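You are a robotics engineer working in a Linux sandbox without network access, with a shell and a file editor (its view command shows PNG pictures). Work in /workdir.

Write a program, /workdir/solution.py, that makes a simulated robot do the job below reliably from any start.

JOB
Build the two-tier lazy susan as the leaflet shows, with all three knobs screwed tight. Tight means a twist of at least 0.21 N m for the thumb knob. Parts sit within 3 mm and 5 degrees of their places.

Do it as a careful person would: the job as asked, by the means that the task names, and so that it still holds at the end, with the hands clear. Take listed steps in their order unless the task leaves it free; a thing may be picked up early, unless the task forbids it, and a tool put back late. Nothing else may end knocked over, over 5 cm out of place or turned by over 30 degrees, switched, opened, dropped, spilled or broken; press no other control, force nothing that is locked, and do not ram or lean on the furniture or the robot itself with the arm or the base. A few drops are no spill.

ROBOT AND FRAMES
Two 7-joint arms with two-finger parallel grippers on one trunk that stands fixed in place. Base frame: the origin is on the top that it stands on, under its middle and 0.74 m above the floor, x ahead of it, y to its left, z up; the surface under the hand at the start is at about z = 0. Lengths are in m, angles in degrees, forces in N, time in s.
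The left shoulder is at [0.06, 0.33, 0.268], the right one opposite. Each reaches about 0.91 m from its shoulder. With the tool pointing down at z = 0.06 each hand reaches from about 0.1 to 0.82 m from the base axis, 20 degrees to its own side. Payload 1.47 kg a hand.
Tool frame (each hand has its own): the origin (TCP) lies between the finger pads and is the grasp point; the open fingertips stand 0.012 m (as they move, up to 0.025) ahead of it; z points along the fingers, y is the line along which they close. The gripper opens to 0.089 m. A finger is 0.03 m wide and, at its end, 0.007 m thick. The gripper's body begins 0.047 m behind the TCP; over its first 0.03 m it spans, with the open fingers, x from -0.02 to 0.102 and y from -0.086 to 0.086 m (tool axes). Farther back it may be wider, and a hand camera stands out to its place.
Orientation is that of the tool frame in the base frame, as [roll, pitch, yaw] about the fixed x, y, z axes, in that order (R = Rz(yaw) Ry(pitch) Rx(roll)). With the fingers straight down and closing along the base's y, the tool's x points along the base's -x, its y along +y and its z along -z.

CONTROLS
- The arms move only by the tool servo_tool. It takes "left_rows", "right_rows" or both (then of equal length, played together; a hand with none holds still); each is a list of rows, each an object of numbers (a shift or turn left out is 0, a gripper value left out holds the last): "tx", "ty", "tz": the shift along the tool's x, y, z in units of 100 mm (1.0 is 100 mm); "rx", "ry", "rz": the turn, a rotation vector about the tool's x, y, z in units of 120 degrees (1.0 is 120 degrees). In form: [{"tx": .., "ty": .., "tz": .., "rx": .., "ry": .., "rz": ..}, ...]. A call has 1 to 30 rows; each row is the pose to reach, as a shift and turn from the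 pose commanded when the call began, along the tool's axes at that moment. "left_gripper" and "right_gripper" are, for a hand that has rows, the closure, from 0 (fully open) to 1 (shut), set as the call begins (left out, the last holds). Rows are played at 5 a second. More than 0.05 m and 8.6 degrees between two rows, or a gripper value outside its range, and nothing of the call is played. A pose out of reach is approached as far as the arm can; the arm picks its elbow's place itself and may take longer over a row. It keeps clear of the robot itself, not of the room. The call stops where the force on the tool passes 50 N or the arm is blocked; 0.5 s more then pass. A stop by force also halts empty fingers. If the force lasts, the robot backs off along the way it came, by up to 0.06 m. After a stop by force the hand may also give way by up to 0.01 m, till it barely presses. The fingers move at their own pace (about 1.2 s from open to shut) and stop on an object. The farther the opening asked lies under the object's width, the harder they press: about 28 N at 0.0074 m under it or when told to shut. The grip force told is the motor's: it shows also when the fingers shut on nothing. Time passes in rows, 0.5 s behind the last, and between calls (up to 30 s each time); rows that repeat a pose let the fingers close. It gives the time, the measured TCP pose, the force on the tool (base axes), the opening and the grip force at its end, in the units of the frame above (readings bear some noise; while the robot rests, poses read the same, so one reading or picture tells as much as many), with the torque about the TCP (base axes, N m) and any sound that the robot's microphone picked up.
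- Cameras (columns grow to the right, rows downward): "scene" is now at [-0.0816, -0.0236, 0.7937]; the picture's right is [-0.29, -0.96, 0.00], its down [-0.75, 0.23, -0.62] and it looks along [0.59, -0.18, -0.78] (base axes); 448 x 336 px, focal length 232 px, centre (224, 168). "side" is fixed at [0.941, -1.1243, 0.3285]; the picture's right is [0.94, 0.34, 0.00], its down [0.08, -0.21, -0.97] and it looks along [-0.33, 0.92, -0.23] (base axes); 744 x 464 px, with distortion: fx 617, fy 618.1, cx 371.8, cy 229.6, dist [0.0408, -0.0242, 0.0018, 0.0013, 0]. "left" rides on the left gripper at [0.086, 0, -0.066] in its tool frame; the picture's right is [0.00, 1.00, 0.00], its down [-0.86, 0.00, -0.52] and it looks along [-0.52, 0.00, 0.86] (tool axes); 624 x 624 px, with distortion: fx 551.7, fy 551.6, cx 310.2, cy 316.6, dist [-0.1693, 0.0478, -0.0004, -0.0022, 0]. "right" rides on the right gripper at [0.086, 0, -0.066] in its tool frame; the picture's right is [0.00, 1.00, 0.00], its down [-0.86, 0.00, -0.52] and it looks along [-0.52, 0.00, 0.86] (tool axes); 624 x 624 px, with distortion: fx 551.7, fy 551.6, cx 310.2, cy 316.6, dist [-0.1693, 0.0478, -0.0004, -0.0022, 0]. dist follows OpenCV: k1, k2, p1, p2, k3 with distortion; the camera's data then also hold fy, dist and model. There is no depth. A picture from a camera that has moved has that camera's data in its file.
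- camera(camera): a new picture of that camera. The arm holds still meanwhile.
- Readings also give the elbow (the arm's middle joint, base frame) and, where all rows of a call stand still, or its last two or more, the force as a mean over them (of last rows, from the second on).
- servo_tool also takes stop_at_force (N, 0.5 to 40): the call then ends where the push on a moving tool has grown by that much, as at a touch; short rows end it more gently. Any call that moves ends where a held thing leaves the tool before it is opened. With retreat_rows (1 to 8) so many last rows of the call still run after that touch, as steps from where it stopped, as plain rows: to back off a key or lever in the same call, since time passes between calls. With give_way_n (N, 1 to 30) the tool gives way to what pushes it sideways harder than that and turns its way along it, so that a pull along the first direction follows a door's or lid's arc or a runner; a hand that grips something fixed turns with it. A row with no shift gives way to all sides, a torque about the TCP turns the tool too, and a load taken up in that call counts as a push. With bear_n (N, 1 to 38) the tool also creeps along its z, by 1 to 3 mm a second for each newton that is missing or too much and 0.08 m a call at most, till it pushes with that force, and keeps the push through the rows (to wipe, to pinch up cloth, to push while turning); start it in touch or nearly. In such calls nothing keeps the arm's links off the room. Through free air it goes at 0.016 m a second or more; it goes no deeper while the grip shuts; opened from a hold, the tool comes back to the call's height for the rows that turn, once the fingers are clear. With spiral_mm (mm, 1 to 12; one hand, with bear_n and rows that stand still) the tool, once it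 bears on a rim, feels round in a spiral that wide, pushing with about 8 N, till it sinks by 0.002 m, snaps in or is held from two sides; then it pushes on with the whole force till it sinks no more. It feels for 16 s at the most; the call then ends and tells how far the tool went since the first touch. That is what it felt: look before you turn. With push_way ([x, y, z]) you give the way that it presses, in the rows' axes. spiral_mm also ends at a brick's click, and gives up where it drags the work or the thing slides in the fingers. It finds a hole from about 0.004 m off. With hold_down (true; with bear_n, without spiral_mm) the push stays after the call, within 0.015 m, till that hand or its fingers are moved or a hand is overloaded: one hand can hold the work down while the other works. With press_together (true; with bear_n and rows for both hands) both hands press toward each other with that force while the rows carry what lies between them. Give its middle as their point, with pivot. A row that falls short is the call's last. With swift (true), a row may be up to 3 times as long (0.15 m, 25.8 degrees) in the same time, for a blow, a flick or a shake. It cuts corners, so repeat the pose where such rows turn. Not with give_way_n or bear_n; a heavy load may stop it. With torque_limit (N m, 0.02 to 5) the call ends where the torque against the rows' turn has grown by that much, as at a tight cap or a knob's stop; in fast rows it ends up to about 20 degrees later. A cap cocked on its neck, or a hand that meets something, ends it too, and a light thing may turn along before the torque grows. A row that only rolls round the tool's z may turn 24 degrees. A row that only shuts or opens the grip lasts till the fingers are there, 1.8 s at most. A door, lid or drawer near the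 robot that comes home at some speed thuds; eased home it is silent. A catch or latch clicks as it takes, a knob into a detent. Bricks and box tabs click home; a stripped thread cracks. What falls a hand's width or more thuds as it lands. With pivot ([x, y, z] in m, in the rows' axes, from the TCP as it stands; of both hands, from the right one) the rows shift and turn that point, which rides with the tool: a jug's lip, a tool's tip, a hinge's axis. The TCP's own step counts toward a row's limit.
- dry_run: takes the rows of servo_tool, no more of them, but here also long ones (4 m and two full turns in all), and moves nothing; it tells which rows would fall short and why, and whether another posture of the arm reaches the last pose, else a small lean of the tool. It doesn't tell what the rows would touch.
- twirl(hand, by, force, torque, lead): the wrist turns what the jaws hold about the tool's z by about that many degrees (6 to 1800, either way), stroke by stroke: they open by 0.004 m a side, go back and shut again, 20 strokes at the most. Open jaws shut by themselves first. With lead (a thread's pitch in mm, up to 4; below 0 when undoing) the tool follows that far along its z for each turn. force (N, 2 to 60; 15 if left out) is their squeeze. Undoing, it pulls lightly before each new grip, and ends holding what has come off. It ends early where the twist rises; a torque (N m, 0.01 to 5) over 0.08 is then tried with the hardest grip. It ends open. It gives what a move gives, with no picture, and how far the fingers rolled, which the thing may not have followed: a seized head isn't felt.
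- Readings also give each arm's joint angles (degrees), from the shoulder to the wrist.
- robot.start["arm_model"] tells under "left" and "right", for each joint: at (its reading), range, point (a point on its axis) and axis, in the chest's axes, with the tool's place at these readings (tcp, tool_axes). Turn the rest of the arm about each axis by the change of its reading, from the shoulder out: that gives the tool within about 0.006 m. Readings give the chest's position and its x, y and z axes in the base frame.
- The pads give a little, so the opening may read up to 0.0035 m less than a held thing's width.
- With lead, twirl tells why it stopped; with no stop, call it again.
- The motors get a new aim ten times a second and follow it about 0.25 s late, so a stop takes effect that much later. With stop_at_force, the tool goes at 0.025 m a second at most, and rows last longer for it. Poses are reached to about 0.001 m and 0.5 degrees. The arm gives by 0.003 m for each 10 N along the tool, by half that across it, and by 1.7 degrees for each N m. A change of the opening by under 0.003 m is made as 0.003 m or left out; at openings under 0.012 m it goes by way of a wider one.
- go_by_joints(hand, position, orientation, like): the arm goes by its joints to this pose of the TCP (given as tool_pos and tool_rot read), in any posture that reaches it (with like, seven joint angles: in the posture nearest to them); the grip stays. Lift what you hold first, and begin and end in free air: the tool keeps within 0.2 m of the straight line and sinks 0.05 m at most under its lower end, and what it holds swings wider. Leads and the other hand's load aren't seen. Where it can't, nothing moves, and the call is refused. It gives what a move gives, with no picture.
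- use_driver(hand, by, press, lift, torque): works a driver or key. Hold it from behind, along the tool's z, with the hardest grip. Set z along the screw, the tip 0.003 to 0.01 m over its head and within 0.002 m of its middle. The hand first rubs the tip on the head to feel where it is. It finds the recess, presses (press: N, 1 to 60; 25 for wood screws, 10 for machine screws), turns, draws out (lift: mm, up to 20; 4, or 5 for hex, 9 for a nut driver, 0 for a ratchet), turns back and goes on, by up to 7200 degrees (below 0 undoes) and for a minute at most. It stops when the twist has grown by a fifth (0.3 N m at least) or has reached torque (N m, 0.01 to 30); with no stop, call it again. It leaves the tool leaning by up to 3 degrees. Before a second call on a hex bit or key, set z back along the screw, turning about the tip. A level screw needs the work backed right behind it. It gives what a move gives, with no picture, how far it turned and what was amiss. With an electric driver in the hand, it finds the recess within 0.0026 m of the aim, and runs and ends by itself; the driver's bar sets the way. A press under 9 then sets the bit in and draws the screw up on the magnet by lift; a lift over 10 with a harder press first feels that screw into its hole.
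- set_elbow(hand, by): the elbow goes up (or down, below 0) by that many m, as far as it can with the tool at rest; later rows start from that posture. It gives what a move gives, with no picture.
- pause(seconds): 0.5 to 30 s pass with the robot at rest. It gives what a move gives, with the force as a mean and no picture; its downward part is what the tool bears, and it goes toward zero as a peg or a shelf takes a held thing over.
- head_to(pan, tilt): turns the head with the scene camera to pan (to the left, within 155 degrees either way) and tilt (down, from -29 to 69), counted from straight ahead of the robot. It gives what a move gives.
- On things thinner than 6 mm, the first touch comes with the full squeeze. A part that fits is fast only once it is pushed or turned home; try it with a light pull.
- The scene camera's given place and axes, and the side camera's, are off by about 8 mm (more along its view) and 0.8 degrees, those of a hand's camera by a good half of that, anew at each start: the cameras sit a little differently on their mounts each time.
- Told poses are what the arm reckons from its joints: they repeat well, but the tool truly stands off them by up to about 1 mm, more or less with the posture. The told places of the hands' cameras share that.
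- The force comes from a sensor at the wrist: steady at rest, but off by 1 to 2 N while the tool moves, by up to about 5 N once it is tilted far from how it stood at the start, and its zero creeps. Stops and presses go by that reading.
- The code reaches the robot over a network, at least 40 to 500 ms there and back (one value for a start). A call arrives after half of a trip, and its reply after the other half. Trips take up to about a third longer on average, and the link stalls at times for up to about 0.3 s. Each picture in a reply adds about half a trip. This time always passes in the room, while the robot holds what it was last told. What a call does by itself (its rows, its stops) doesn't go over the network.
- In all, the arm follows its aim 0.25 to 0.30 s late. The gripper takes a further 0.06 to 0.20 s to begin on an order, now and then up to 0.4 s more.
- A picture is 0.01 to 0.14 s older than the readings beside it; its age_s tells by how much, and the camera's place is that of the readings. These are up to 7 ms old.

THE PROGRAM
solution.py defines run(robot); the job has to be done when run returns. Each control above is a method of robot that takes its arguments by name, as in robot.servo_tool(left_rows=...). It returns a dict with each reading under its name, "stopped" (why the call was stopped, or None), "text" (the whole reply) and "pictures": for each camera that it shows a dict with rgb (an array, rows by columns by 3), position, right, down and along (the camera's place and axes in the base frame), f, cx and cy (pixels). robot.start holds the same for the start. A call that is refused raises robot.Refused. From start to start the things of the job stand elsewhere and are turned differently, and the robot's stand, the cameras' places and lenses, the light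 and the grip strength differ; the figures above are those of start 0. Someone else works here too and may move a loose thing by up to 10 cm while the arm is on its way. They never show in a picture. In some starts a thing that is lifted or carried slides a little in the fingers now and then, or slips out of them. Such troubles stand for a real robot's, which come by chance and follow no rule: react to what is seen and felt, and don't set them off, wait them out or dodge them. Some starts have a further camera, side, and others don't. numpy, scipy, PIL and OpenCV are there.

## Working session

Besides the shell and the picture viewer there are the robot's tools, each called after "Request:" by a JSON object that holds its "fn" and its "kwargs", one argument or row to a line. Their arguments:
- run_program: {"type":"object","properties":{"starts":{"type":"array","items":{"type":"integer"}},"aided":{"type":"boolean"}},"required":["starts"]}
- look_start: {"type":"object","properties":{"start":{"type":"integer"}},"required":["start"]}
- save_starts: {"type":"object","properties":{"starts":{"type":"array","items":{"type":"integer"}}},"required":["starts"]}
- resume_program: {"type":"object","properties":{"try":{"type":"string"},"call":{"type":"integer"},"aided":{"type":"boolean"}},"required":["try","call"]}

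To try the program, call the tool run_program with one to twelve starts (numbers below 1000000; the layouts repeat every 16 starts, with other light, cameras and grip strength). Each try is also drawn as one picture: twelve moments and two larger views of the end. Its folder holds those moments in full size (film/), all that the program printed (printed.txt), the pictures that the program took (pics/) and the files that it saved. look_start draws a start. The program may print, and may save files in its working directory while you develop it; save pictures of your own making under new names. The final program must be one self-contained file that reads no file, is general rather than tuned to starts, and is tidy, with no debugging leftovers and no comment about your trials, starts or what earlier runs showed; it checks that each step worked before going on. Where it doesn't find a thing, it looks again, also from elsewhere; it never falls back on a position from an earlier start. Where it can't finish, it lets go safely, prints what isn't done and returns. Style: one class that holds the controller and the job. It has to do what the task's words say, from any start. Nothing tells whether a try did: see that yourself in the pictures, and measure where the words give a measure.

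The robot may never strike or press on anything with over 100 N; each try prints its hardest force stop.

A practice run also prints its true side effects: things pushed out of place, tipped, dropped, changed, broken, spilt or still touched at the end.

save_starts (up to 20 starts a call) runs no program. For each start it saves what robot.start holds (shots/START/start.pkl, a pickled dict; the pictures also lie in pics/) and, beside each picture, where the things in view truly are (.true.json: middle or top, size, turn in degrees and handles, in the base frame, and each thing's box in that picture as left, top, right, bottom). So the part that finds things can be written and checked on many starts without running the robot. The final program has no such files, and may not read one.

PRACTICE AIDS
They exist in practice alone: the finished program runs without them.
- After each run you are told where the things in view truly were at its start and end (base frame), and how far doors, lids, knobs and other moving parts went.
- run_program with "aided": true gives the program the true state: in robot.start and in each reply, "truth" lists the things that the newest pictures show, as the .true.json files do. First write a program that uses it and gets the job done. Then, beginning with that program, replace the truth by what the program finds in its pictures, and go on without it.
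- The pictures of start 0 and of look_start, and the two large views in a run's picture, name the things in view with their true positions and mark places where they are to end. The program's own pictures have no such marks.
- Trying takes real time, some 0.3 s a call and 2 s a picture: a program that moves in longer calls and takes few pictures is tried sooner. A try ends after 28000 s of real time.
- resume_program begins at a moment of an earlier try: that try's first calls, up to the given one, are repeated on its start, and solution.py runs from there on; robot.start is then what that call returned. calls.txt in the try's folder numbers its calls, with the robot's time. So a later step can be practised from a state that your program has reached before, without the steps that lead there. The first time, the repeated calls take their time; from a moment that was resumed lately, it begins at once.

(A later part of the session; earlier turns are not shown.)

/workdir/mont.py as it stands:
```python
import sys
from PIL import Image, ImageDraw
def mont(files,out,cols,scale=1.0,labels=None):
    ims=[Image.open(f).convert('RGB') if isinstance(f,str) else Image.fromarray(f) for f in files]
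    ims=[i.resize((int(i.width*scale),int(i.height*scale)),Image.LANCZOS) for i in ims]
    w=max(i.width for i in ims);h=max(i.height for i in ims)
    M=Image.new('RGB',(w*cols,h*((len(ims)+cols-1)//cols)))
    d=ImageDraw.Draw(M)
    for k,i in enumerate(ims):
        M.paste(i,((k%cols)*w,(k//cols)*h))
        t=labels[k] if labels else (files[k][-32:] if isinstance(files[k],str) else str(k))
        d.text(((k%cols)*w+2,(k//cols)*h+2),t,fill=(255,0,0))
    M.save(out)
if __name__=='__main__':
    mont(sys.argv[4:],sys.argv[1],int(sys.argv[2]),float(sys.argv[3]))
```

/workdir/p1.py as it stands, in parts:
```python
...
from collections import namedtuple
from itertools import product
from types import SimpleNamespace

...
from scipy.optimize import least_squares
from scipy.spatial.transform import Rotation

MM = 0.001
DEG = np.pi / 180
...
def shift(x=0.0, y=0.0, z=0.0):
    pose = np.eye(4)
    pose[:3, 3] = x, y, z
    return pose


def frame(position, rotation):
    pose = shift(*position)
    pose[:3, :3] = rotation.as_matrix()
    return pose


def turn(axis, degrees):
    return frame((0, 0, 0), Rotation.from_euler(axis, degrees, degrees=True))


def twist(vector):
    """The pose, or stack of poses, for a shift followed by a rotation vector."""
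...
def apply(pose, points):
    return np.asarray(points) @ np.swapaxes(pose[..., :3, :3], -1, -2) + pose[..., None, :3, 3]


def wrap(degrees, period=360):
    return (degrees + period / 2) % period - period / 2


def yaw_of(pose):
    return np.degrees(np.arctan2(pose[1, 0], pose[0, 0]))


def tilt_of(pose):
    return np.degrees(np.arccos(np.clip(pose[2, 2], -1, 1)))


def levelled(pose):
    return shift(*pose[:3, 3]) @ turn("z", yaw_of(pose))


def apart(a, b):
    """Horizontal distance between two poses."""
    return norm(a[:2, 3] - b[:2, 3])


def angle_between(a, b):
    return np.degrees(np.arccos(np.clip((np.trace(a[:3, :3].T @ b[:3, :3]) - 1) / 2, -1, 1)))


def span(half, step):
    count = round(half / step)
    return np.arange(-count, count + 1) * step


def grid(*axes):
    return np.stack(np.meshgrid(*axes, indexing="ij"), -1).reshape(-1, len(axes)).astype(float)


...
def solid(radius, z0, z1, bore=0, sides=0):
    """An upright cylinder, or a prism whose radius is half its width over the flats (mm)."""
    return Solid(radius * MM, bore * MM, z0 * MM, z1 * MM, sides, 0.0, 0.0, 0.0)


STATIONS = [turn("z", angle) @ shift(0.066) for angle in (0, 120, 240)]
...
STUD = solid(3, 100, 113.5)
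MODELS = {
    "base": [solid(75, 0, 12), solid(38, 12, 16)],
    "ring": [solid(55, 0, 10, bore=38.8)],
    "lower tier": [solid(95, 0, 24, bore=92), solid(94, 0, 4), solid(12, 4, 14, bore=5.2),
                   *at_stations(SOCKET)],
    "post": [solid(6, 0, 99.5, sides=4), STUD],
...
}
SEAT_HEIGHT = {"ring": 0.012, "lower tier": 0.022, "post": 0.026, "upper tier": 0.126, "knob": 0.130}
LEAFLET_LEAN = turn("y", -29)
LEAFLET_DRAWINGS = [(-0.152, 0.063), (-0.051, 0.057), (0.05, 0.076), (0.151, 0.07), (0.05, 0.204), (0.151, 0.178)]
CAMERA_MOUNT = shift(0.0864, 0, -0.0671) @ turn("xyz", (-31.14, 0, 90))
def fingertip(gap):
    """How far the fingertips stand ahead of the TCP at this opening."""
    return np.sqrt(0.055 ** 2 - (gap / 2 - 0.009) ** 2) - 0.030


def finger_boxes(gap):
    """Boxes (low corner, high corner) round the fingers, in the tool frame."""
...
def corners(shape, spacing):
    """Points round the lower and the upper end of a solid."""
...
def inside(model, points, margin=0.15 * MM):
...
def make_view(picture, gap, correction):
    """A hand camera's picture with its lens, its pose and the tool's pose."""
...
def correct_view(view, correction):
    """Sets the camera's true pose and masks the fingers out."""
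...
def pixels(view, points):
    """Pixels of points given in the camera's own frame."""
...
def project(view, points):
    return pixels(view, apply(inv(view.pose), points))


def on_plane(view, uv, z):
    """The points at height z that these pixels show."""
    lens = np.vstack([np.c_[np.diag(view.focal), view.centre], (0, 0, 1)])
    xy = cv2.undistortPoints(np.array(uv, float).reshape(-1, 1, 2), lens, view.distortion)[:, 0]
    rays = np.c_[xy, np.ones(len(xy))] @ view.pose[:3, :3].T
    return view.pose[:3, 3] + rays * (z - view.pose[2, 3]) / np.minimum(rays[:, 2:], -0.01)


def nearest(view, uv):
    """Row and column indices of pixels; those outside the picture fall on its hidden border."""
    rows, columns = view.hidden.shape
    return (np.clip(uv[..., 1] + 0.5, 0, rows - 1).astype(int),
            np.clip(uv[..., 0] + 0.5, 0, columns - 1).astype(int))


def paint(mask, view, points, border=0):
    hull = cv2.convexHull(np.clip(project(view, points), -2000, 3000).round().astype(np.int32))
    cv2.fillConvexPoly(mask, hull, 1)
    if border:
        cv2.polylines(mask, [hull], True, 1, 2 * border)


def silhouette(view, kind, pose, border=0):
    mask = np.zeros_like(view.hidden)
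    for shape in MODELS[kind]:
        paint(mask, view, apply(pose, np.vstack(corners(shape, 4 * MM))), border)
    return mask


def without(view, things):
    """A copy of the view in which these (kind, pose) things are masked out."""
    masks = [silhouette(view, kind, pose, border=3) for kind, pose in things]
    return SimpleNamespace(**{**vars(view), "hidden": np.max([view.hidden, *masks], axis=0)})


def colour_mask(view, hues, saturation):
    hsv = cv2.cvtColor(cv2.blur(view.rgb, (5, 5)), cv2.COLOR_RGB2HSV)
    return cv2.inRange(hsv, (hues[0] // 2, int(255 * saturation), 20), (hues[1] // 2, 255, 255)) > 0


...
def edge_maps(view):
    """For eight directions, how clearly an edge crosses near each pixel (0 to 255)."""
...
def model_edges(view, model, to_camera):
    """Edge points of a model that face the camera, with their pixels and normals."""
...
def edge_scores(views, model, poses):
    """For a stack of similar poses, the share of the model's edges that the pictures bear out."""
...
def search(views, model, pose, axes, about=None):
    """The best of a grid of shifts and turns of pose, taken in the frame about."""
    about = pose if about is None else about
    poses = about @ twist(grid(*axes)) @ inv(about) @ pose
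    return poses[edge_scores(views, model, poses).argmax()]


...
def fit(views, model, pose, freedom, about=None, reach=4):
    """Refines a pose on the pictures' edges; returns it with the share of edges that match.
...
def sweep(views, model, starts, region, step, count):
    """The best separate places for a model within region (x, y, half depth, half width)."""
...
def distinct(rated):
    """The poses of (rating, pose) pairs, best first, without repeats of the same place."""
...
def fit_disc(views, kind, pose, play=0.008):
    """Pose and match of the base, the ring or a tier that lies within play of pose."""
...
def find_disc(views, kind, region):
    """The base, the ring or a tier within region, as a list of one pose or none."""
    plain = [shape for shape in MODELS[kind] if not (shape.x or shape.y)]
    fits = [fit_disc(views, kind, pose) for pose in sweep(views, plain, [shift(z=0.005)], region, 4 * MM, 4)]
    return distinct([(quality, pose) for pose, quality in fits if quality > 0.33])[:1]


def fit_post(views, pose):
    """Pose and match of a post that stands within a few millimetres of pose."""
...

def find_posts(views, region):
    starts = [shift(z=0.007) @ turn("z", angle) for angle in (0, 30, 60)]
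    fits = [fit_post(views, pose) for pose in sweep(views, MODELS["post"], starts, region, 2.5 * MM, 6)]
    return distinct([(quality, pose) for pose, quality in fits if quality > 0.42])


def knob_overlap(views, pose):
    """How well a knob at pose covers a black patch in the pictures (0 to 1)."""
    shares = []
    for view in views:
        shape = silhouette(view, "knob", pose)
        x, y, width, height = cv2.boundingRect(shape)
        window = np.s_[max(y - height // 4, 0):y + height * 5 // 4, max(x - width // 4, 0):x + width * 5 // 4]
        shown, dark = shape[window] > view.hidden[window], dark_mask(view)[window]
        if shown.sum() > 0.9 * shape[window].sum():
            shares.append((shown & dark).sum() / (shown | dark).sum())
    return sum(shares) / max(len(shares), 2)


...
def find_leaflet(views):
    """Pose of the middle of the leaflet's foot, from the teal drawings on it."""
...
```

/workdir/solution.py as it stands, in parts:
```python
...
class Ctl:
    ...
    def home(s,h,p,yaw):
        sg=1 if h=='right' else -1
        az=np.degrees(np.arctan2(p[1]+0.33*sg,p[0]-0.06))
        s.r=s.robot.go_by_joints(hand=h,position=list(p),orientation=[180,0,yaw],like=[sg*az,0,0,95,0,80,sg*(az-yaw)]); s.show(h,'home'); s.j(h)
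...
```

View /workdir/v/a.png

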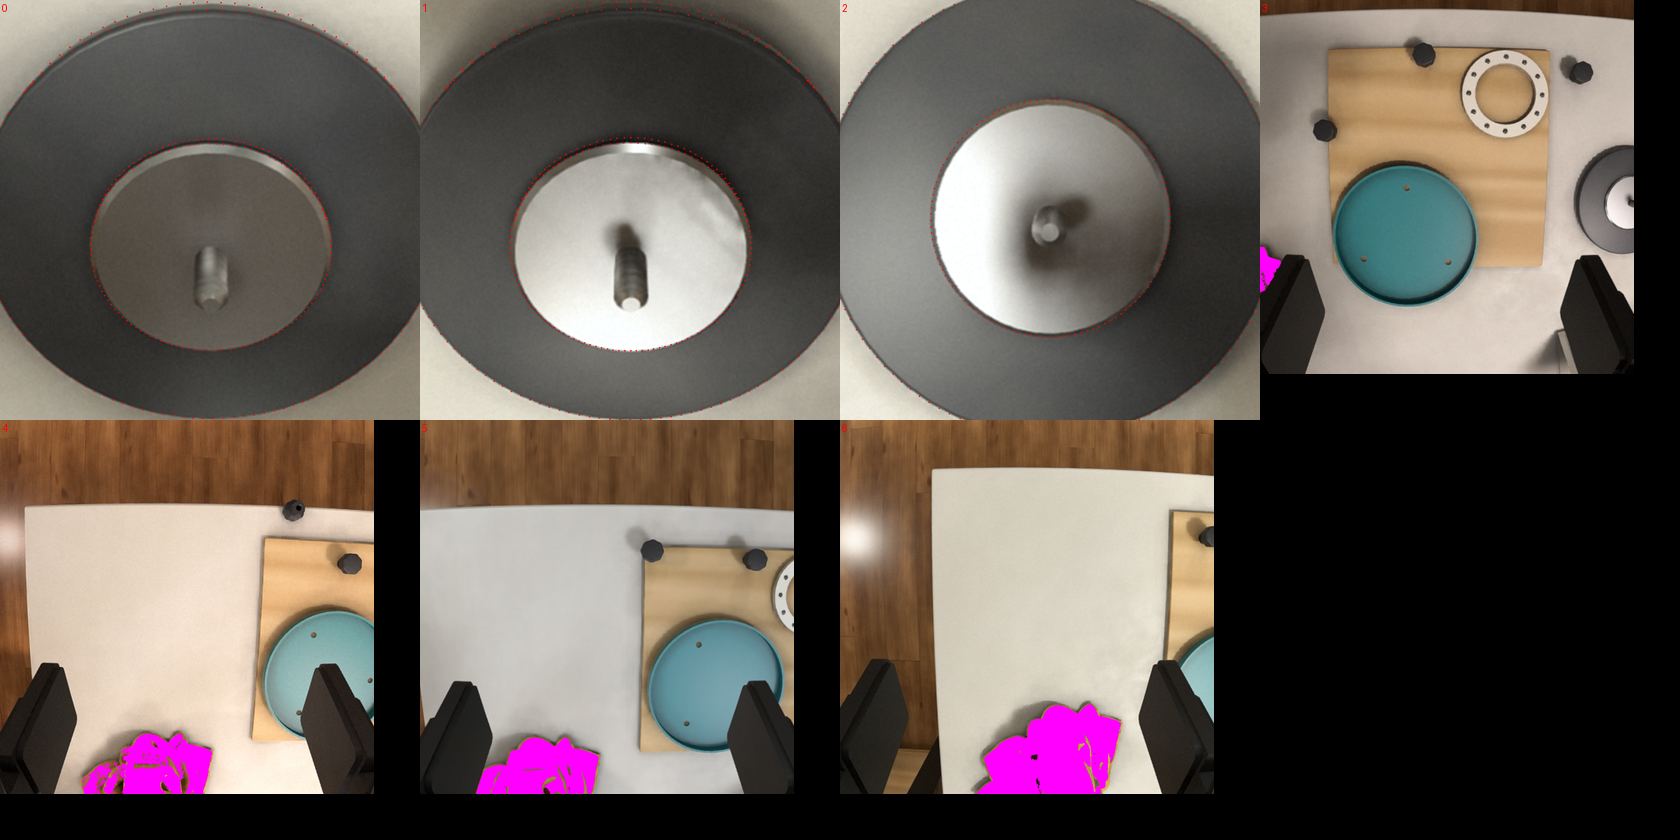

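```bash
cd /workdir && python3 - <<'E'
s=open('p1.py').read()
s=s.replace('''    "base": [solid(75, 0, 12), solid(38, 12, 16)],''','''    "base": [solid(75, 0, 11.5), solid(38, 11.5, 16), solid(5, 18, 39)],''')
s=s.replace('''SEAT_HEIGHT = {"ring": 0.012, "lower tier": 0.022, "post": 0.026, "upper tier": 0.126, "knob": 0.130}
''','''SEATS = {
    "base": [shift()],
    "ring": [shift(z=0.012)],
    "lower tier": [shift(z=0.022)],
    "post": [station @ shift(z=0.026) for station in STATIONS],
    "upper tier": [shift(z=0.126)],
    "knob": [station @ shift(z=0.130) for station in STATIONS],
}
''')
a=s.index('def find_posts'); b=s.index('def knob_overlap')
s=s[:a]+'''def post_evidence(views, pose):
    """How well the second-best picture bears out both a whole post and its upper end."""
    end = [solid(6, 92, 99.5, sides=4), STUD]
    scores = [0, 0]
    for view in views:
        if not view.hidden[nearest(view, project(view, apply(pose, grid(0, 0, (0.03, 0.114)))))].any():
            scores.append(min(edge_scores([view], model, pose[None])[0] for model in (MODELS["post"], end)))
    return sorted(scores)[-2]


def find_posts(views, region):
    starts = [shift(z=0.007) @ turn("z", angle) for angle in (0, 30, 60)]
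    fits = [fit_post(views, pose) for pose in sweep(views, MODELS["post"], starts, region, 2.5 * MM, 10)]
    return distinct([(quality, pose) for pose, quality in fits if quality > 0.45 and post_evidence(views, pose) > 0.35])


'''+s[b:]
s=s.replace("if quality > 0.33])[:1]","if quality > 0.48])[:1]")
open('p1.py','w').write(s)
E
cat > p2.py <<'E'


def leaflet_points(pose):
    return apply(pose @ LEAFLET_LEAN, grid(0, span(0.22, 4 * MM), np.arange(0, 0.315, 4 * MM)))


def find_cloth(views):
    """Points over the ground that the yellow cloth may cover."""
    points = [np.empty((0, 3))]
    for view in views:
        yellow = colour_mask(view, (36, 70), 0.62) & (view.hidden == 0)
        rows, columns = np.nonzero(cv2.morphologyEx(yellow.astype(np.uint8), cv2.MORPH_OPEN, np.ones((15, 15)))[::4, ::4])
        if len(rows):
            points += [on_plane(view, np.c_[columns, rows] * 4, 0.05) + (0, 0, 0.06)]
    return np.vstack(points)


def looks_bare(views, x, y):
    """Whether the pictures show an even surface without any edge round this spot."""
    patch = grid(x + span(0.025, 2 * MM), y + span(0.025, 2 * MM), 0.005)
    shares = []
    for view in views:
        at = nearest(view, project(view, patch))
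        if not view.hidden[at].any():
            shares.append(np.mean(edge_maps(view)[(slice(None), *at)].max(0) > 190))
    return bool(shares) and np.median(shares) < 0.01


# ---------------------------------------------------------------- room to move

SIDES = {"left": 1, "right": -1}
FULL_GAP = 0.0888
CELL = 2 * MM


def cloud(model, spacing):
    """Points that fill a model."""
    points = np.vstack([grid(shape.x + span(1.5 * shape.radius, spacing), shape.y + span(1.5 * shape.radius, spacing),
                             np.linspace(shape.z0, shape.z1, 2 + int((shape.z1 - shape.z0) / spacing / 2)))
                        for shape in model])
    rims = [np.vstack(corners(shape, spacing)) for shape in model]
    return np.vstack([points[inside(model, points, margin=-0.1 * MM)], *rims])


CLOUDS = {kind: cloud(model, 4 * MM) for kind, model in MODELS.items()}


@lru_cache(maxsize=32)
def hand_points(gap):
    """Points over the fingers, the gripper's body, the camera and the wrist, in the tool frame."""
    body = [((-0.022, -0.086, -0.077), (0.03, 0.086, -0.047)), ((0.03, -0.05, -0.077), (0.102, 0.05, -0.047)),
            ((-0.04, -0.06, -0.115), (0.115, 0.06, -0.085)), ((-0.05, -0.05, -0.19), (0.05, 0.05, -0.115)),
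            ((-0.1, -0.1, -0.29), (0.1, 0.1, -0.2))]
    boxes = [(box, 7 * MM) for box in finger_boxes(gap)] + [(box, 0.012 - box[1][2] / 12) for box in body]
    return np.vstack([grid(*(np.linspace(a, b, 2 + int((b - a) / spacing)) for a, b in zip(*box)))
                      for box, spacing in boxes])


def cells(points):
    return (np.clip(points[..., 0] / CELL + 0.5, 0, 499).astype(int),
            np.clip(points[..., 1] / CELL + 500.5, 0, 999).astype(int))


def height_map(points, margin):
    """The height of the highest point within margin of each cell of the table."""
    heights = np.full((500, 1000), -0.002, np.float32)
    np.maximum.at(heights, cells(points), points[:, 2].astype(np.float32))
    size = 2 * round(margin / CELL) + 1
    return cv2.dilate(heights, cv2.getStructuringElement(cv2.MORPH_ELLIPSE, (size, size)))


def headroom(heights, tools, points):
    """How far points that ride on the tool stay above a height map."""
    placed = apply(tools, points)
    return (placed[..., 2] - heights[cells(placed)]).min(-1)


def shoulder(hand):
    return np.array([0.06, 0.33 * SIDES[hand], 0.268])


def bearing(hand, pose):
    x, y, _ = pose[:3, 3] - shoulder(hand)
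    return np.degrees(np.arctan2(y, x))


def spare_reach(hand, tool):
    """How much farther the arm could stretch at this tool pose."""
    x, y, z = (tool[:3, 3] - shoulder(hand)) @ tool[:3, :3]
    return 0.644 - np.hypot(np.hypot(x, y) - 0.076, z - 0.247)


def within_reach(hand, tool, spare=0.0):
    """The tool pose, drawn toward the shoulder as far as the arm needs."""
    for _ in range(3):
        lacking = max(spare - spare_reach(hand, tool), 0)
        tool = shift(*(turn("z", bearing(hand, tool)) @ shift(-1.1 * lacking))[:3, 3]) @ tool
    return tool


def pointing_down(heading, pitch=0):
    return turn("xz", (180, heading)) @ turn("y", pitch)


def coordinates(hand, tool):
    """Position, lean and heading of the tool; the heading is unwrapped to suit the wrist's range."""
    axis = np.cross((0, 0, -1), tool[:3, 2])
    lean = axis * np.arctan2(norm(axis), -tool[2, 2]) / (norm(axis) + 1e-12)
    ahead = bearing(hand, tool)
    heading = ahead + wrap(yaw_of(twist([0, 0, 0, *-lean]) @ tool) - ahead)
    return np.r_[tool[:3, 3], lean[:2], heading * DEG]


def tool_at(place):
    return twist([*place[:5], 0]) @ pointing_down(place[5] / DEG)


def eased(way, stride):
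    """Tool poses along a way of coordinates that start and end gently."""
    steps = np.diff(way, axis=0)
    lengths = np.maximum(norm(steps[:, :3], axis=1) / stride, norm(steps[:, 3:], axis=1) / (6 * DEG))
    marks = np.r_[0, np.cumsum(lengths + 1e-9)]
    count = int(marks[-1]) + 3
    progress = np.cumsum(np.minimum(np.minimum(np.arange(count) + 1, count - np.arange(count)), 3))
    places = [np.interp(progress / progress[-1] * marks[-1], marks, column) for column in np.transpose(way)]
    return [tool_at(place) for place in np.transpose(places)]


def row(step):
    values = np.r_[step[:3, 3] * 10, Rotation.from_matrix(step[:3, :3]).as_rotvec() / (120 * DEG)]
    return dict(zip(("tx", "ty", "tz", "rx", "ry", "rz"), map(float, values)))


def strain(hand, tool, gap, maps):
    """How awkward a tool pose is; infinite where the hand can't get there."""
    spare = min(spare_reach(hand, shift(z=z) @ tool) for z in (0, 0.04))
    if spare < 0.002 or -tool[2, 2] < np.cos(58 * DEG) or abs(tool[2, 1]) > 0.45:
        return np.inf
    place = coordinates(hand, tool)
    ahead = bearing(hand, tool) * DEG
    roll, lean = abs(place[5] - ahead), norm(place[3:5])
    tight, roomy = (headroom(heights, tool, hand_points(gap)) for heights in maps)
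    if tight < -0.001 or roll + lean / 2 > 150 * DEG:
        return np.inf
    outward = max(tool[:2, 2] @ (np.cos(ahead), np.sin(ahead)) - 0.2, 0)
    return 0.3 * roll ** 2 + 4 * lean + 8 * outward + 60 * max(0.02 - spare, 0) + 2 * (roomy < -0.001)


Grasp = namedtuple("Grasp", "tool width cost seats")
Plan = namedtuple("Plan", "cost hand kind pose grasp width target")


def grasp(tip, width, pitch=0, spin=0, cost=0, seats=True):
    """A grip with the fingertips at tip (mm, in the part's frame); seats if it will do for fitting the part."""
    tool = turn("z", spin) @ shift(*np.multiply(tip, MM)) @ pointing_down(0, pitch) @ shift(z=-fingertip(width * MM))
    return Grasp(tool, width * MM, cost, seats)


GRASPS = {
    "ring": [grasp((0, 47 * side, 4.5), 18) for side in (1, -1)],
    "lower tier": [grasp((0, 0, 5.5), 24)] + [grasp((0, 93.5 * side, 7), 3, cost=8) for side in (1, -1)],
    "post": [grasp((0, 0, 71), 12, pitch) for pitch in (0, 10, 20)] + [grasp((6.8, 0, 62), 12, -38)],
    "upper tier": [grasp((0, 93.5 * side, 5.5), 3, spin=spin) for side in (1, -1) for spin in range(0, 120, 15)],
    "knob": [grasp((0, 0, 9), 28), grasp((0, 0, 13), 28, 15), grasp((0.5, 0, 17), 28, -38, seats=False),
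             grasp((0, 0, 7.5), 16, 142, seats=False)],
}
SYMMETRY = {"ring": 15, "lower tier": 15, "post": 90, "upper tier": 120, "knob": 15}
SUPPORT = {"ring": "base", "lower tier": "base", "post": "lower tier", "upper tier": "lower tier", "knob": "upper tier"}
ENTRY = {"ring": 0.006, "lower tier": 0.019, "post": 0.018, "upper tier": 0.014, "knob": 0.004}
THREAD_TRAVEL = 0.006
TIGHT, TIGHT_AIM = 0.21, 0.28
WORK_AREA = (0.56, 0.0, 0.28, 0.8)


def nearest_turn(pose, like, period):
    """The pose turned about its own axis by whole periods, so that it comes closest to like."""
    angle = yaw_of(inv(like) @ pose)
    return pose @ turn("z", wrap(angle, period) - angle)


def refit(views, kind, pose, play=0.006):
    """Pose of a part that is expected within play of pose, or None if it isn't there."""
    model = MODELS[kind]
    if kind not in ("post", "knob"):
        found, quality = fit_disc(views, kind, pose, play)
        return nearest_turn(found, pose, 120) if quality > 0.42 else None
    middle = pose @ shift(z=model[-1].z1 / 2)
    near = span(play, MM)
    found = search(views, model, pose, (near, near, span(play, 1.5 * MM), 0, 0, 0), middle)
    lean = 0.3 if abs(pose[2, 2]) > 0.999 else 5
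    found, quality = fit(views, model, found, (3, 3, 3, lean, lean, 8 * (kind == "post")), middle, reach=6)
    return found if (quality > 0.35 if kind == "post" else knob_cover(views, found) > 0.85) else None


def knob_cover(views, pose):
    """The least share of a knob's outline at pose that is black in a picture."""
    shares = []
    for view in views:
        shown = silhouette(view, "knob", pose) > view.hidden
        rgb = view.rgb[shown].astype(int)
        if shown.sum() > 100:
            shares.append(np.mean(2 * rgb.max(1) - rgb.min(1) < 125))
    return min(shares, default=0)


def held_pose(view, kind, hold):
    """Where the carried part sits in the tool frame, given where it sat before, and how well that matches."""
    model, before = MODELS[kind], view.tool @ hold
    pads = view.tool @ shift(z=fingertip(view.gap) - 0.008)
    if kind in ("post", "knob"):
        slides = (span(8 * MM, MM), 0, np.arange(-6, 30, 1.5) * MM, 0, span(12 * DEG, 1.5 * DEG), 0)
        freedom = (2, 0.3, 3, 0.3, 3, 0.3 * (kind == "post"))
        fits = [fit([view], model, before, np.multiply(freedom, (0.05, 1, 0.05, 1, 0.05, 1)), pads, reach=3)]
    else:
        slides = (span(6 * MM, 1.5 * MM), 0, np.arange(-2, 10, 2) * MM, span(12 * DEG, 1.5 * DEG), span(8 * DEG, 2 * DEG), 0)
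        freedom = (2, 0.7, 2, 4, 3, 1.5 * (kind != "ring"))
        fits = []
    fits += [fit([view], model, start, freedom, pads, reach=6)
             for start in (before, search([view], model, before, slides, pads))]
    pose, quality = fits[int(np.argmax([quality - 0.05 * k for k, (_, quality) in enumerate(fits)]))]
    return inv(view.tool) @ pose, quality


# ---------------------------------------------------------------- the robot and its job

class LazySusanBuilder:
    """Works with one arm at a time. A step that fails raises RuntimeError and is tried again."""

    def __init__(self, robot):
        self.robot = robot
        self.reading, self.tools = {}, {}
        self.note(robot.start)
        self.hand = "left"
        self.corrections = {hand: np.eye(4) for hand in SIDES}
        self.load = None
        self.axis = None
        self.built = {kind: [] for kind in SEATS}
        self.loose = {kind: [] for kind in GRASPS}
        self.leaflet = None
        self.clutter = np.empty((0, 3))
        self.table = None
        self.surveys = 0
        self.overview = []

    # ------------------------------------------------------------ moving

    def note(self, reply):
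        self.reading = reply
        for hand in SIDES:
            rotation = Rotation.from_euler("xyz", reply[hand + "_tool_rot"], degrees=True)
            self.tools[hand] = frame(reply[hand + "_tool_pos"], rotation)

    @property
    def tool(self):
        return self.tools[self.hand]

    @property
    def gap(self):
        return self.reading[self.hand + "_finger_gap"]

    def follow(self, poses, **options):
        """Plays the tool poses as rows; returns whether they all were played."""
        start = self.tool
        for first in range(0, len(poses), 30):
            some = poses[first:first + 30]
            rows = {self.hand + "_rows": [row(inv(start) @ pose) for pose in some]}
            self.note(self.robot.servo_tool(**rows, **options))
            if self.reading["stopped"]:
                return False
            start = some[-1]
        return True

    def glide(self, way, stride=0.03):
        poses = [within_reach(self.hand, pose) for pose in eased(way, stride)]
        if not self.follow(poses + poses[-1:]):
            raise RuntimeError(f"a move was cut short: {self.reading['stopped']}")

    def move(self, goal, stride=0.012):
        self.glide([coordinates(self.hand, pose) for pose in (self.tool, goal)], stride)

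    def obstacles(self, but=None):
        things = [(kind, pose) for kind, poses in self.loose.items() for pose in poses if pose is not but]
        things += [(kind, self.axis @ seat) for kind, seats in self.built.items() for seat in seats]
        return np.vstack([self.clutter] + [apply(pose, CLOUDS[kind]) for kind, pose in things])

    def clearance(self, tools):
        """How far the hand and its load stay above everything known, at these tool poses."""
        points = hand_points(round(self.gap, 3))
        if self.load:
            points = np.vstack([points, apply(self.load.hold, CLOUDS[self.load.kind])])
        return headroom(np.maximum(height_map(self.obstacles(), 0.014), 0.02), np.array(tools), points)

    def travel(self, goal):
        """Goes to goal on an arc over whatever is in the way."""
        start, end = (coordinates(self.hand, pose) for pose in (self.tool, goal))
        length = norm(end[:2] - start[:2]) + 0.1 * norm(end[3:] - start[3:])
        marks = np.linspace(0, length, 2 + int(length / 0.01))
        way = np.linspace(start, end, len(marks))
        needed = way[:, 2] + 0.014 - self.clearance([tool_at(place) for place in way])
        way[:, 2] = np.maximum(way[:, 2], (needed - np.abs(marks[:, None] - marks)).max(1))
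        self.glide([start, *way, end], 0.022 if self.load else 0.04)

    def descend(self, depth, stride=MM, force=3.5):
        """Lowers the tool by depth or till it touches something; returns whether it touched."""
        drops = np.linspace(0, depth, 2 + int(depth / stride))[1:]
        return not self.follow([shift(z=-drop) @ self.tool for drop in drops], stop_at_force=force)

    def grip(self, gap):
        self.follow([self.tool], **{self.hand + "_gripper": float(np.clip(1 - gap / FULL_GAP, 0, 1))})

    def raise_elbow(self):
        """Brings the arm from its first posture to one with the elbow up and the camera on the far side."""
        side = SIDES[self.hand]
        x, y, z = self.tool[:3, 3]
        way = np.vstack([np.linspace((0, 0, 0), (0, 0, 0.38 - z), 6)[1:],
                         np.linspace((0, 0, 0.38 - z), (0.5 - x, 0.33 * side - y, 0.38 - z), 16)[1:]])
        self.follow([shift(*step) @ self.tool for step in way])
        self.note(self.robot.go_by_joints(hand=self.hand, position=[0.52, 0.33 * side, 0.37],
                                          orientation=[180, 0, 0], like=[0, 0, 0, 95, 0, 80, 0]))

    def park(self):
        self.travel(shift(0.5, 0.5 * SIDES[self.hand], 0.33) @ pointing_down(15 * SIDES[self.hand]))

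    def use(self, hand):
        if hand != self.hand:
            self.park()
            self.hand = hand

    # ------------------------------------------------------------ looking

    def look(self):
        picture = self.robot.camera(camera=self.hand)["pictures"][self.hand]
        view = make_view(picture, self.gap, self.corrections[self.hand])
        self.tools[self.hand] = view.tool
        return view

    def look_at(self, spot, distance, heading, pitch=12):
        """A view with spot in its middle, or as near to that as reach and obstacles allow."""
        ahead = bearing(self.hand, spot)
        attitude = pointing_down(ahead + heading, pitch)
        tool = shift(*spot[:3, 3] - (attitude @ CAMERA_MOUNT @ shift(z=distance))[:3, 3]) @ attitude
        for _ in range(2):
            tool = within_reach(self.hand, tool, 0.012)
            tool = shift(z=max(0.022 - self.clearance(tool), 0)) @ tool
        self.travel(tool)
        return self.look()

    def scan(self):
        """Views from high up along this arm's half of the table, from other places at each survey."""
        x, pitch, offset = [(0.54, 24, 0), (0.6, 10, 0.05), (0.5, 26, 0.025)][self.surveys % 3]
        self.grip(FULL_GAP)
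        views = []
        for y in np.linspace(0.06, 0.6, 5) - offset:
            self.travel(shift(x, y * SIDES[self.hand], 0.34) @ pointing_down(0, pitch))
            views.append(self.look())
        return views

    def calibrate(self, kind, pose):
        """Finds how the camera sits on this hand from views of a part from several sides."""
        sights = []
        for heading, pitch, distance in ((-85, 8, 0.3), (0, 22, 0.33), (85, 8, 0.3), (0, -5, 0.33)):
            view = self.look_at(pose, distance, heading, pitch)
            own = refit([view], kind, pose, play=0.02)
            if own is None:
                raise RuntimeError(f"the {kind} isn't where it was")
            points, uv, normals = model_edges(view, MODELS[kind], inv(view.pose) @ own)
            shown = view.hidden[nearest(view, uv)] == 0
            sights.append((view, points[shown], uv[shown], normals[shown]))

        def misfit(x):
            errors = [((pixels(view, apply(inv(view.told @ twist(x[:6])) @ pose @ twist(x[6:]), points)) - uv)
                       * normals).sum(1) for view, points, uv, normals in sights]
            return np.concatenate([*errors, x * np.repeat((200, 150, 10, 10), 3)])

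        best = least_squares(misfit, np.zeros(12), x_scale=MM)
        if np.std(best.fun) > 0.8:
            raise RuntimeError(f"the views of the {kind} disagree")
        self.corrections[self.hand] = twist(best.x[:6])
        return np.std(best.fun)

    def find_surroundings(self):
        views = []
        for hand, side in SIDES.items():
            self.use(hand)
            for y in (0.06, 0.4):
                self.travel(shift(0.5, (y + 0.05 * (self.surveys % 3)) * side, 0.36) @ pointing_down(0, -3))
                views.append(self.look())
        self.leaflet = find_leaflet(views)
        if self.leaflet is None:
            raise RuntimeError("the leaflet wasn't seen")
        self.clutter = np.vstack([leaflet_points(self.leaflet), find_cloth(views)])

    def get_ready(self):
        """Finds the obstacles, calibrates both cameras and takes stock of the parts."""
        if self.leaflet is None:
            self.find_surroundings()
        overview = []
        for hand in sorted(SIDES, key=lambda hand: hand != self.hand):
            self.use(hand)
            views = self.scan()
            self.mask_leaflet(views)
            half = (0.56, 0.3 * SIDES[hand], 0.28, 0.45)
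            discs = self.find_discs(views, ("lower tier", "upper tier", "base"), half)
            if not discs:
                raise RuntimeError(f"the {hand} camera saw no part")
            self.calibrate(*min(discs.items(), key=lambda disc: apart(disc[1], shift(0.5, half[1])) + (disc[0] == "base")))
            for view in views:
                correct_view(view, self.corrections[hand])
            overview += views
        self.take_stock(overview)
        self.table = Delaunay([pose[:2, 3] for poses in [[self.axis], *self.loose.values()] for pose in poses])
        holders = [apply(pose, cloud([solid(12, 0, 12, sides=4)], 4 * MM)) for pose in self.loose["post"]]
        self.clutter = np.vstack([self.clutter, *holders])

    def mask_leaflet(self, views):
        for view in views:
            points = leaflet_points(self.leaflet)[::7]
            ahead = apply(inv(view.pose), points)
            points = points[norm(ahead[:, :2], axis=1) < 1.1 * ahead[:, 2]]
            if len(points):
                paint(view.hidden, view, points)

    @staticmethod
    def find_discs(views, kinds, region):
        found = {}
        for kind in kinds:
            for pose in find_disc([without(view, found.items()) for view in views], kind, region):
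                found[kind] = pose
        return found

    def lacking(self, kind):
        return len(SEATS[kind]) - len(self.built[kind])

    def take_stock(self, views):
        """Finds what is built so far and all the parts that are still loose."""
        self.mask_leaflet(views)
        self.overview = views
        for view in views:
            edge_maps(view)
        top = next((kind for kind in ("upper tier", "lower tier") if self.built[kind]), "base")
        kinds = [kind for kind in ("lower tier", "upper tier", "ring", "base") if kind == top or self.lacking(kind)]
        discs = self.find_discs(views, kinds, WORK_AREA)
        if top in discs:
            self.axis = levelled(discs[top]) @ inv(SEATS[top][0])
            self.built["base"] = SEATS["base"]
        if self.axis is None:
            raise RuntimeError("the base wasn't seen")
        for kind in self.loose:
            finder = {"post": find_posts, "knob": find_knobs}.get(kind)
            if not self.lacking(kind):
                self.loose[kind] = []
            elif finder:
                poses = [pose for pose in finder(views, WORK_AREA) if not self.is_seated(kind, pose)]
                self.loose[kind] = poses[:self.lacking(kind)]
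            else:
                self.loose[kind] = [discs[kind]] if kind in discs else []

    def survey(self):
        views = []
        for hand in sorted(SIDES, key=lambda hand: hand != self.hand):
            self.use(hand)
            views += self.scan()
        self.take_stock(views)

    def is_seated(self, kind, pose):
        """Whether a part at pose is in one of its places, however the carousel is turned."""
        seat = SEATS[kind][0]
        rise = pose[2, 3] - self.axis[2, 3] - seat[2, 3]
        return (abs(apart(pose, self.axis) - seat[0, 3]) < 0.003 and tilt_of(pose) < 4
                and -0.003 < rise < 0.003 + THREAD_TRAVEL * (kind == "knob"))

    def inspect(self, kind):
        """Measures the assembly from close by and notes which parts of this kind are in place."""
        support = SUPPORT[kind]
        self.grip(FULL_GAP)
        spot = self.axis @ shift(z=SEATS[support][0][2, 3] + 0.04 * (support == "lower tier"))
        views = [self.look_at(spot, 0.25, heading, 15) for heading in (45, -45)]
        for top in [kind] * kind.endswith("tier") + [support]:
            pose = refit(views, top, self.axis @ SEATS[top][0], play=0.009)
            if pose is not None:
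                break
        else:
            raise RuntimeError(f"the {support} isn't where it was")
        if top == kind and not self.is_seated(kind, pose):
            raise RuntimeError(f"the {kind} sits askew")
        self.axis = levelled(pose) @ inv(SEATS[top][0])
        poses = [pose if top == kind else None] if kind.endswith("tier") else [
            refit(views, kind, self.axis @ seat) for seat in SEATS[kind]]
        self.built[kind] = [inv(self.axis) @ pose for pose in poses if pose is not None and self.is_seated(kind, pose)]
        return views

    # ------------------------------------------------------------ planning

    def free_seats(self, kind, turned=0):
        return [self.axis @ turn("z", turned) @ seat @ shift(z=THREAD_TRAVEL * (kind == "knob"))
                for seat in SEATS[kind] if all(apart(seat, taken) > 0.02 for taken in self.built[kind])]

    def maps(self, but=None):
        return [height_map(self.obstacles(but), margin) for margin in (0.004, 0.014)]

    def plan(self, kind, pose, targets, hands=SIDES, seating=True):
        """The easiest way for one hand to bring a part to one of the targets, or None."""
        maps = self.maps(but=pose)
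        spins = [turn("z", angle) for angle in range(0, 360, SYMMETRY[kind])]
        plans = []
        for hand, way in product(hands, GRASPS[kind]):
            def easiest(poses):
                options = [place @ spin for place in poses for spin in spins]
                costs = [strain(hand, option @ way.tool, way.width + 0.016, maps) for option in options]
                return min(costs), options[int(np.argmin(costs))]

            cost, source = easiest([pose])
            if cost < np.inf and (way.seats or not seating):
                more, target = easiest(targets)
                spin = inv(pose) @ source
                plans.append(Plan(cost + more + way.cost, hand, kind, pose, spin @ way.tool, way.width, target @ inv(spin)))
        return min((plan for plan in plans if plan.cost < np.inf), key=lambda plan: plan.cost, default=None)

    # ------------------------------------------------------------ handling parts

    def pick(self, plan):
        """Looks at the part from two sides, grips it and lifts it clear."""
        kind, pose, opening = plan.kind, plan.pose, plan.width + 0.016
        self.use(plan.hand)
        self.grip(0.06)
        top = apply(pose, CLOUDS[kind])[:, 2].max()
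        lift = shift(z=top + 0.015 - apply(pose @ plan.grasp, hand_points(opening))[:, 2].min())
        heading = coordinates(self.hand, pose @ plan.grasp)[5] / DEG - bearing(self.hand, pose)
        middle = pose @ shift(z=MODELS[kind][-1].z1 / 2)
        views = [self.look_at(middle, 0.26 if kind.endswith("tier") else 0.2, heading - np.copysign(60, heading), 5)]
        for _ in range(4):
            pose = refit(views, kind, pose)
            if pose is None or refit(views[-1:], kind, pose, play=MM) is None:
                raise RuntimeError(f"the {kind} isn't where it was")
            if len(views) > 1 and apart(pose @ plan.grasp, self.tool) < 0.003:
                break
            self.travel(lift @ pose @ plan.grasp)
            views.append(self.look())
        self.move(lift @ pose @ plan.grasp)
        self.grip(opening)
        if self.descend(lift[2, 3], 3 * MM, 5) and self.tool[2, 3] > (pose @ plan.grasp)[2, 3] + 0.003:
            raise RuntimeError(f"the fingers met something above the {kind}")
        self.grip(0)
        if abs(self.gap - plan.width) > min(0.004, plan.width / 2):
            raise RuntimeError(f"the fingers didn't close on the {kind}")
        view = self.look()
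        hold = inv(view.tool) @ pose
        hold = shift(y=-(hold @ plan.grasp)[1, 3]) @ hold
        self.load = SimpleNamespace(kind=kind, hold=hold, width=self.gap, origin=pose)
        self.loose[kind] = [other for other in self.loose[kind] if other is not plan.pose]
        self.move(shift(z=0.028) @ self.tool, 0.006)
        self.check_load()

    def check_load(self):
        """Makes sure that the part is still held and sees how it sits in the fingers."""
        view = self.look()
        load = self.load
        if self.gap < load.width / 2:
            raise RuntimeError(f"the {load.kind} slipped out of the fingers")
        hold, quality = held_pose(view, load.kind, load.hold)
        if quality < 0.2:
            raise RuntimeError(f"the {load.kind} can't be made out in the fingers")
        load.hold = hold
        return view

    def lower_load(self, target, height):
        """Lowers the load from height onto target; returns how far above target it came to rest."""
        self.move(shift(z=height) @ target @ inv(self.load.hold))
        self.descend(height + 0.004)
        return (self.tool @ self.load.hold)[2, 3] - target[2, 3]

    def release(self):
        """Opens the fingers and lifts them off the part."""
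        top = apply(self.tool @ self.load.hold, CLOUDS[self.load.kind])[:, 2].max()
        self.grip(self.load.width + 0.011)
        self.load = None
        lowest = apply(self.tool, hand_points(round(self.gap, 3)))[:, 2].min()
        self.move(shift(z=top + 0.015 - lowest) @ self.tool, 0.008)

    def seat_load(self, target):
        """Brings the load over its seat, lines it up by sight and lowers it home."""
        kind = self.load.kind
        above = shift(z=ENTRY[kind] + 0.016)
        self.travel(above @ target @ inv(self.load.hold))
        for dx, dy in ((0, 0), (0, 0), (1.3, 0), (-1.3, 0), (0, 1.3), (0, -1.3), (2.6, 0), (-2.6, 0)):
            for _ in range(3):
                view = self.check_load()
                target = self.sight_seat(view) @ target
                goal = shift(z=ENTRY[kind] + 0.005) @ target @ inv(self.load.hold)
                if norm(goal[:3, 3] - self.tool[:3, 3]) < 0.002 and angle_between(goal, self.tool) < 1.5:
                    break
                self.move(goal)
            aside = shift(*self.tool[:2, :2] @ (dx * MM, dy * MM))
            if self.lower_load(aside @ target, ENTRY[kind] + 0.004) < 0.0022 + ENTRY[kind] / 8:
                self.built[kind] = self.built[kind] + [inv(self.axis) @ target]
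                return self.release()
            self.move(goal)
        raise RuntimeError(f"the {kind} didn't go into its place")

    def sight_seat(self, view):
        """Measures the support past the load; returns how far it stands from where it was taken to be."""
        kind = self.load.kind
        if kind.endswith("tier"):
            return np.eye(4)
        support = SUPPORT[kind]
        others = [(kind, view.tool @ self.load.hold)] + [(kind, self.axis @ seat) for seat in self.built[kind]]
        before = self.axis @ SEATS[support][0]
        pose, quality = fit([without(view, others)], MODELS[support], before, (1, 1, 0, 0, 0, 2 * (kind != "ring")), reach=6)
        if quality < 0.3:
            raise RuntimeError(f"the {support} isn't where it was")
        self.axis = pose @ inv(SEATS[support][0])
        return pose @ inv(before)

    def set_aside(self, kind, pose, toward):
        """Puts a part on a bare spot near toward: upright if the hand can, else on its side."""
        heights = height_map(self.obstacles(but=pose), 0.04)
        places = [shift(x, y, 0.009) for x, y in grid(np.arange(0.36, 0.72, 0.02), span(0.66, 0.02))
                  if (self.table.find_simplex(grid((x - 0.02, x + 0.03), y)) >= 0).all()]
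        places = [place for place in places if apart(place, self.axis) > 0.17
                  and headroom(heights, place, CLOUDS[kind]) > 0 and looks_bare(self.overview, *place[:2, 3])]
        on_side = [turn("z", angle) @ shift(-0.018, 0, 0.014) @ turn("y", 90) for angle in range(0, 360, 30)]
        for attitudes, place in product(([np.eye(4)], on_side), sorted(places, key=lambda place: apart(place, toward))[:24:2]):
            plan = self.plan(kind, pose, [place @ attitude for attitude in attitudes], seating=False)
            if plan:
                self.pick(plan)
                return self.put_down(plan.target)
        raise RuntimeError(f"no hand can take hold of the {kind}")

    def put_down(self, target):
        kind = self.load.kind
        self.travel(shift(z=0.025) @ target @ inv(self.load.hold))
        self.check_load()
        self.lower_load(shift(z=-0.01) @ target, 0.016)
        self.loose[kind].append(self.tool @ self.load.hold)
        self.release()

    def turn_carousel(self, angle):
        """Pinches the top tier's rim and leads it round by angle."""
        top = "upper tier" if self.built["upper tier"] else "lower tier"
        rim = SEATS[top][0][2, 3] + MODELS[top][0].z1
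        sweep_ = np.linspace(0, angle, 2 + int(abs(angle) / 15))
        maps = [height_map(self.clutter, margin) for margin in (0.004, 0.014)]
        options = []
        for hand, side, spin in product(SIDES, (1, -1), range(0, 360, 15)):
            pinch = grasp((0, 93.5 * side, rim / MM - 8), 3, spin=spin).tool
            if min(apart(pinch, station) for station in STATIONS) > 0.055:
                way = [self.axis @ turn("z", step) @ pinch for step in sweep_]
                options.append((max(strain(hand, tool, 0.02, maps) for tool in way), hand, way))
        cost, hand, way = min(options, key=lambda option: option[0])
        if cost == np.inf:
            raise RuntimeError("no hand can turn the carousel")
        self.use(hand)
        self.grip(0.018)
        self.travel(shift(z=0.025) @ way[0])
        if self.descend(0.025, 2 * MM):
            raise RuntimeError("the fingers met something above the rim")
        self.grip(0)
        self.glide([coordinates(hand, tool) for tool in way], 0.005)
        self.grip(0.016)
        self.axis = self.axis @ turn("z", angle)
        self.move(shift(z=0.03) @ self.tool)

    def arrange(self, kind):
        """A plan for the next part of this kind; turns the carousel or regrips the part where needed."""
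        for _ in range(5):
            if not self.loose[kind]:
                raise RuntimeError(f"no loose {kind} was seen")
            for angle in sorted(range(-180, 180, 20), key=abs):
                plans = [self.plan(kind, pose, self.free_seats(kind, angle)) for pose in self.loose[kind]]
                if any(plans):
                    break
            if not any(plans):
                pose = self.loose[kind][0]
                self.set_aside(kind, pose, pose if tilt_of(pose) > 20 else shift(0.45))
            elif angle:
                self.turn_carousel(np.clip(angle + np.copysign(20, angle), -120, 120))
            else:
                return min(filter(None, plans), key=lambda plan: plan.cost)
        raise RuntimeError(f"the {kind} can't be brought to its place")

    def add(self, kind):
        """Puts all parts of a kind in their places and checks each by sight."""
        inspector = None
        while self.lacking(kind) or inspector is None:
            if self.lacking(kind):
                axis = self.axis
                plan = self.arrange(kind)
                if plan.hand != inspector or self.axis is not axis:
                    self.use(plan.hand)
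                else:
                    self.pick(plan)
                    self.seat_load(plan.target)
            self.inspect(kind)
            inspector = self.hand

    def clear_space(self):
        """Moves knobs away that the tiers would put out of the hand's reach."""
        for pose in self.loose["knob"]:
            if apart(pose, self.axis) < 0.135:
                self.set_aside("knob", pose, pose)

    # ------------------------------------------------------------ screwing

    def roll(self, angle, sink=0.0, stride=23, **options):
        """Rolls the tool clockwise about its own axis; returns whether it went the whole way."""
        shares = np.linspace(0, 1, 2 + int(abs(angle) / stride))[1:]
        return self.follow([self.tool @ shift(z=sink * s) @ turn("z", angle * s) for s in shares], **options)

    def torque(self):
        return self.reading[self.hand + "_wrist_torque"][2]

    def knob_grip(self, station):
        """The tool pose that takes a knob across the carousel's radius, with the wrist wound back."""
        seat = self.axis @ SEATS["knob"][station]
        ahead = bearing(self.hand, seat)
        heading = ahead + 70 + wrap(yaw_of(seat) - ahead - 70, 180)
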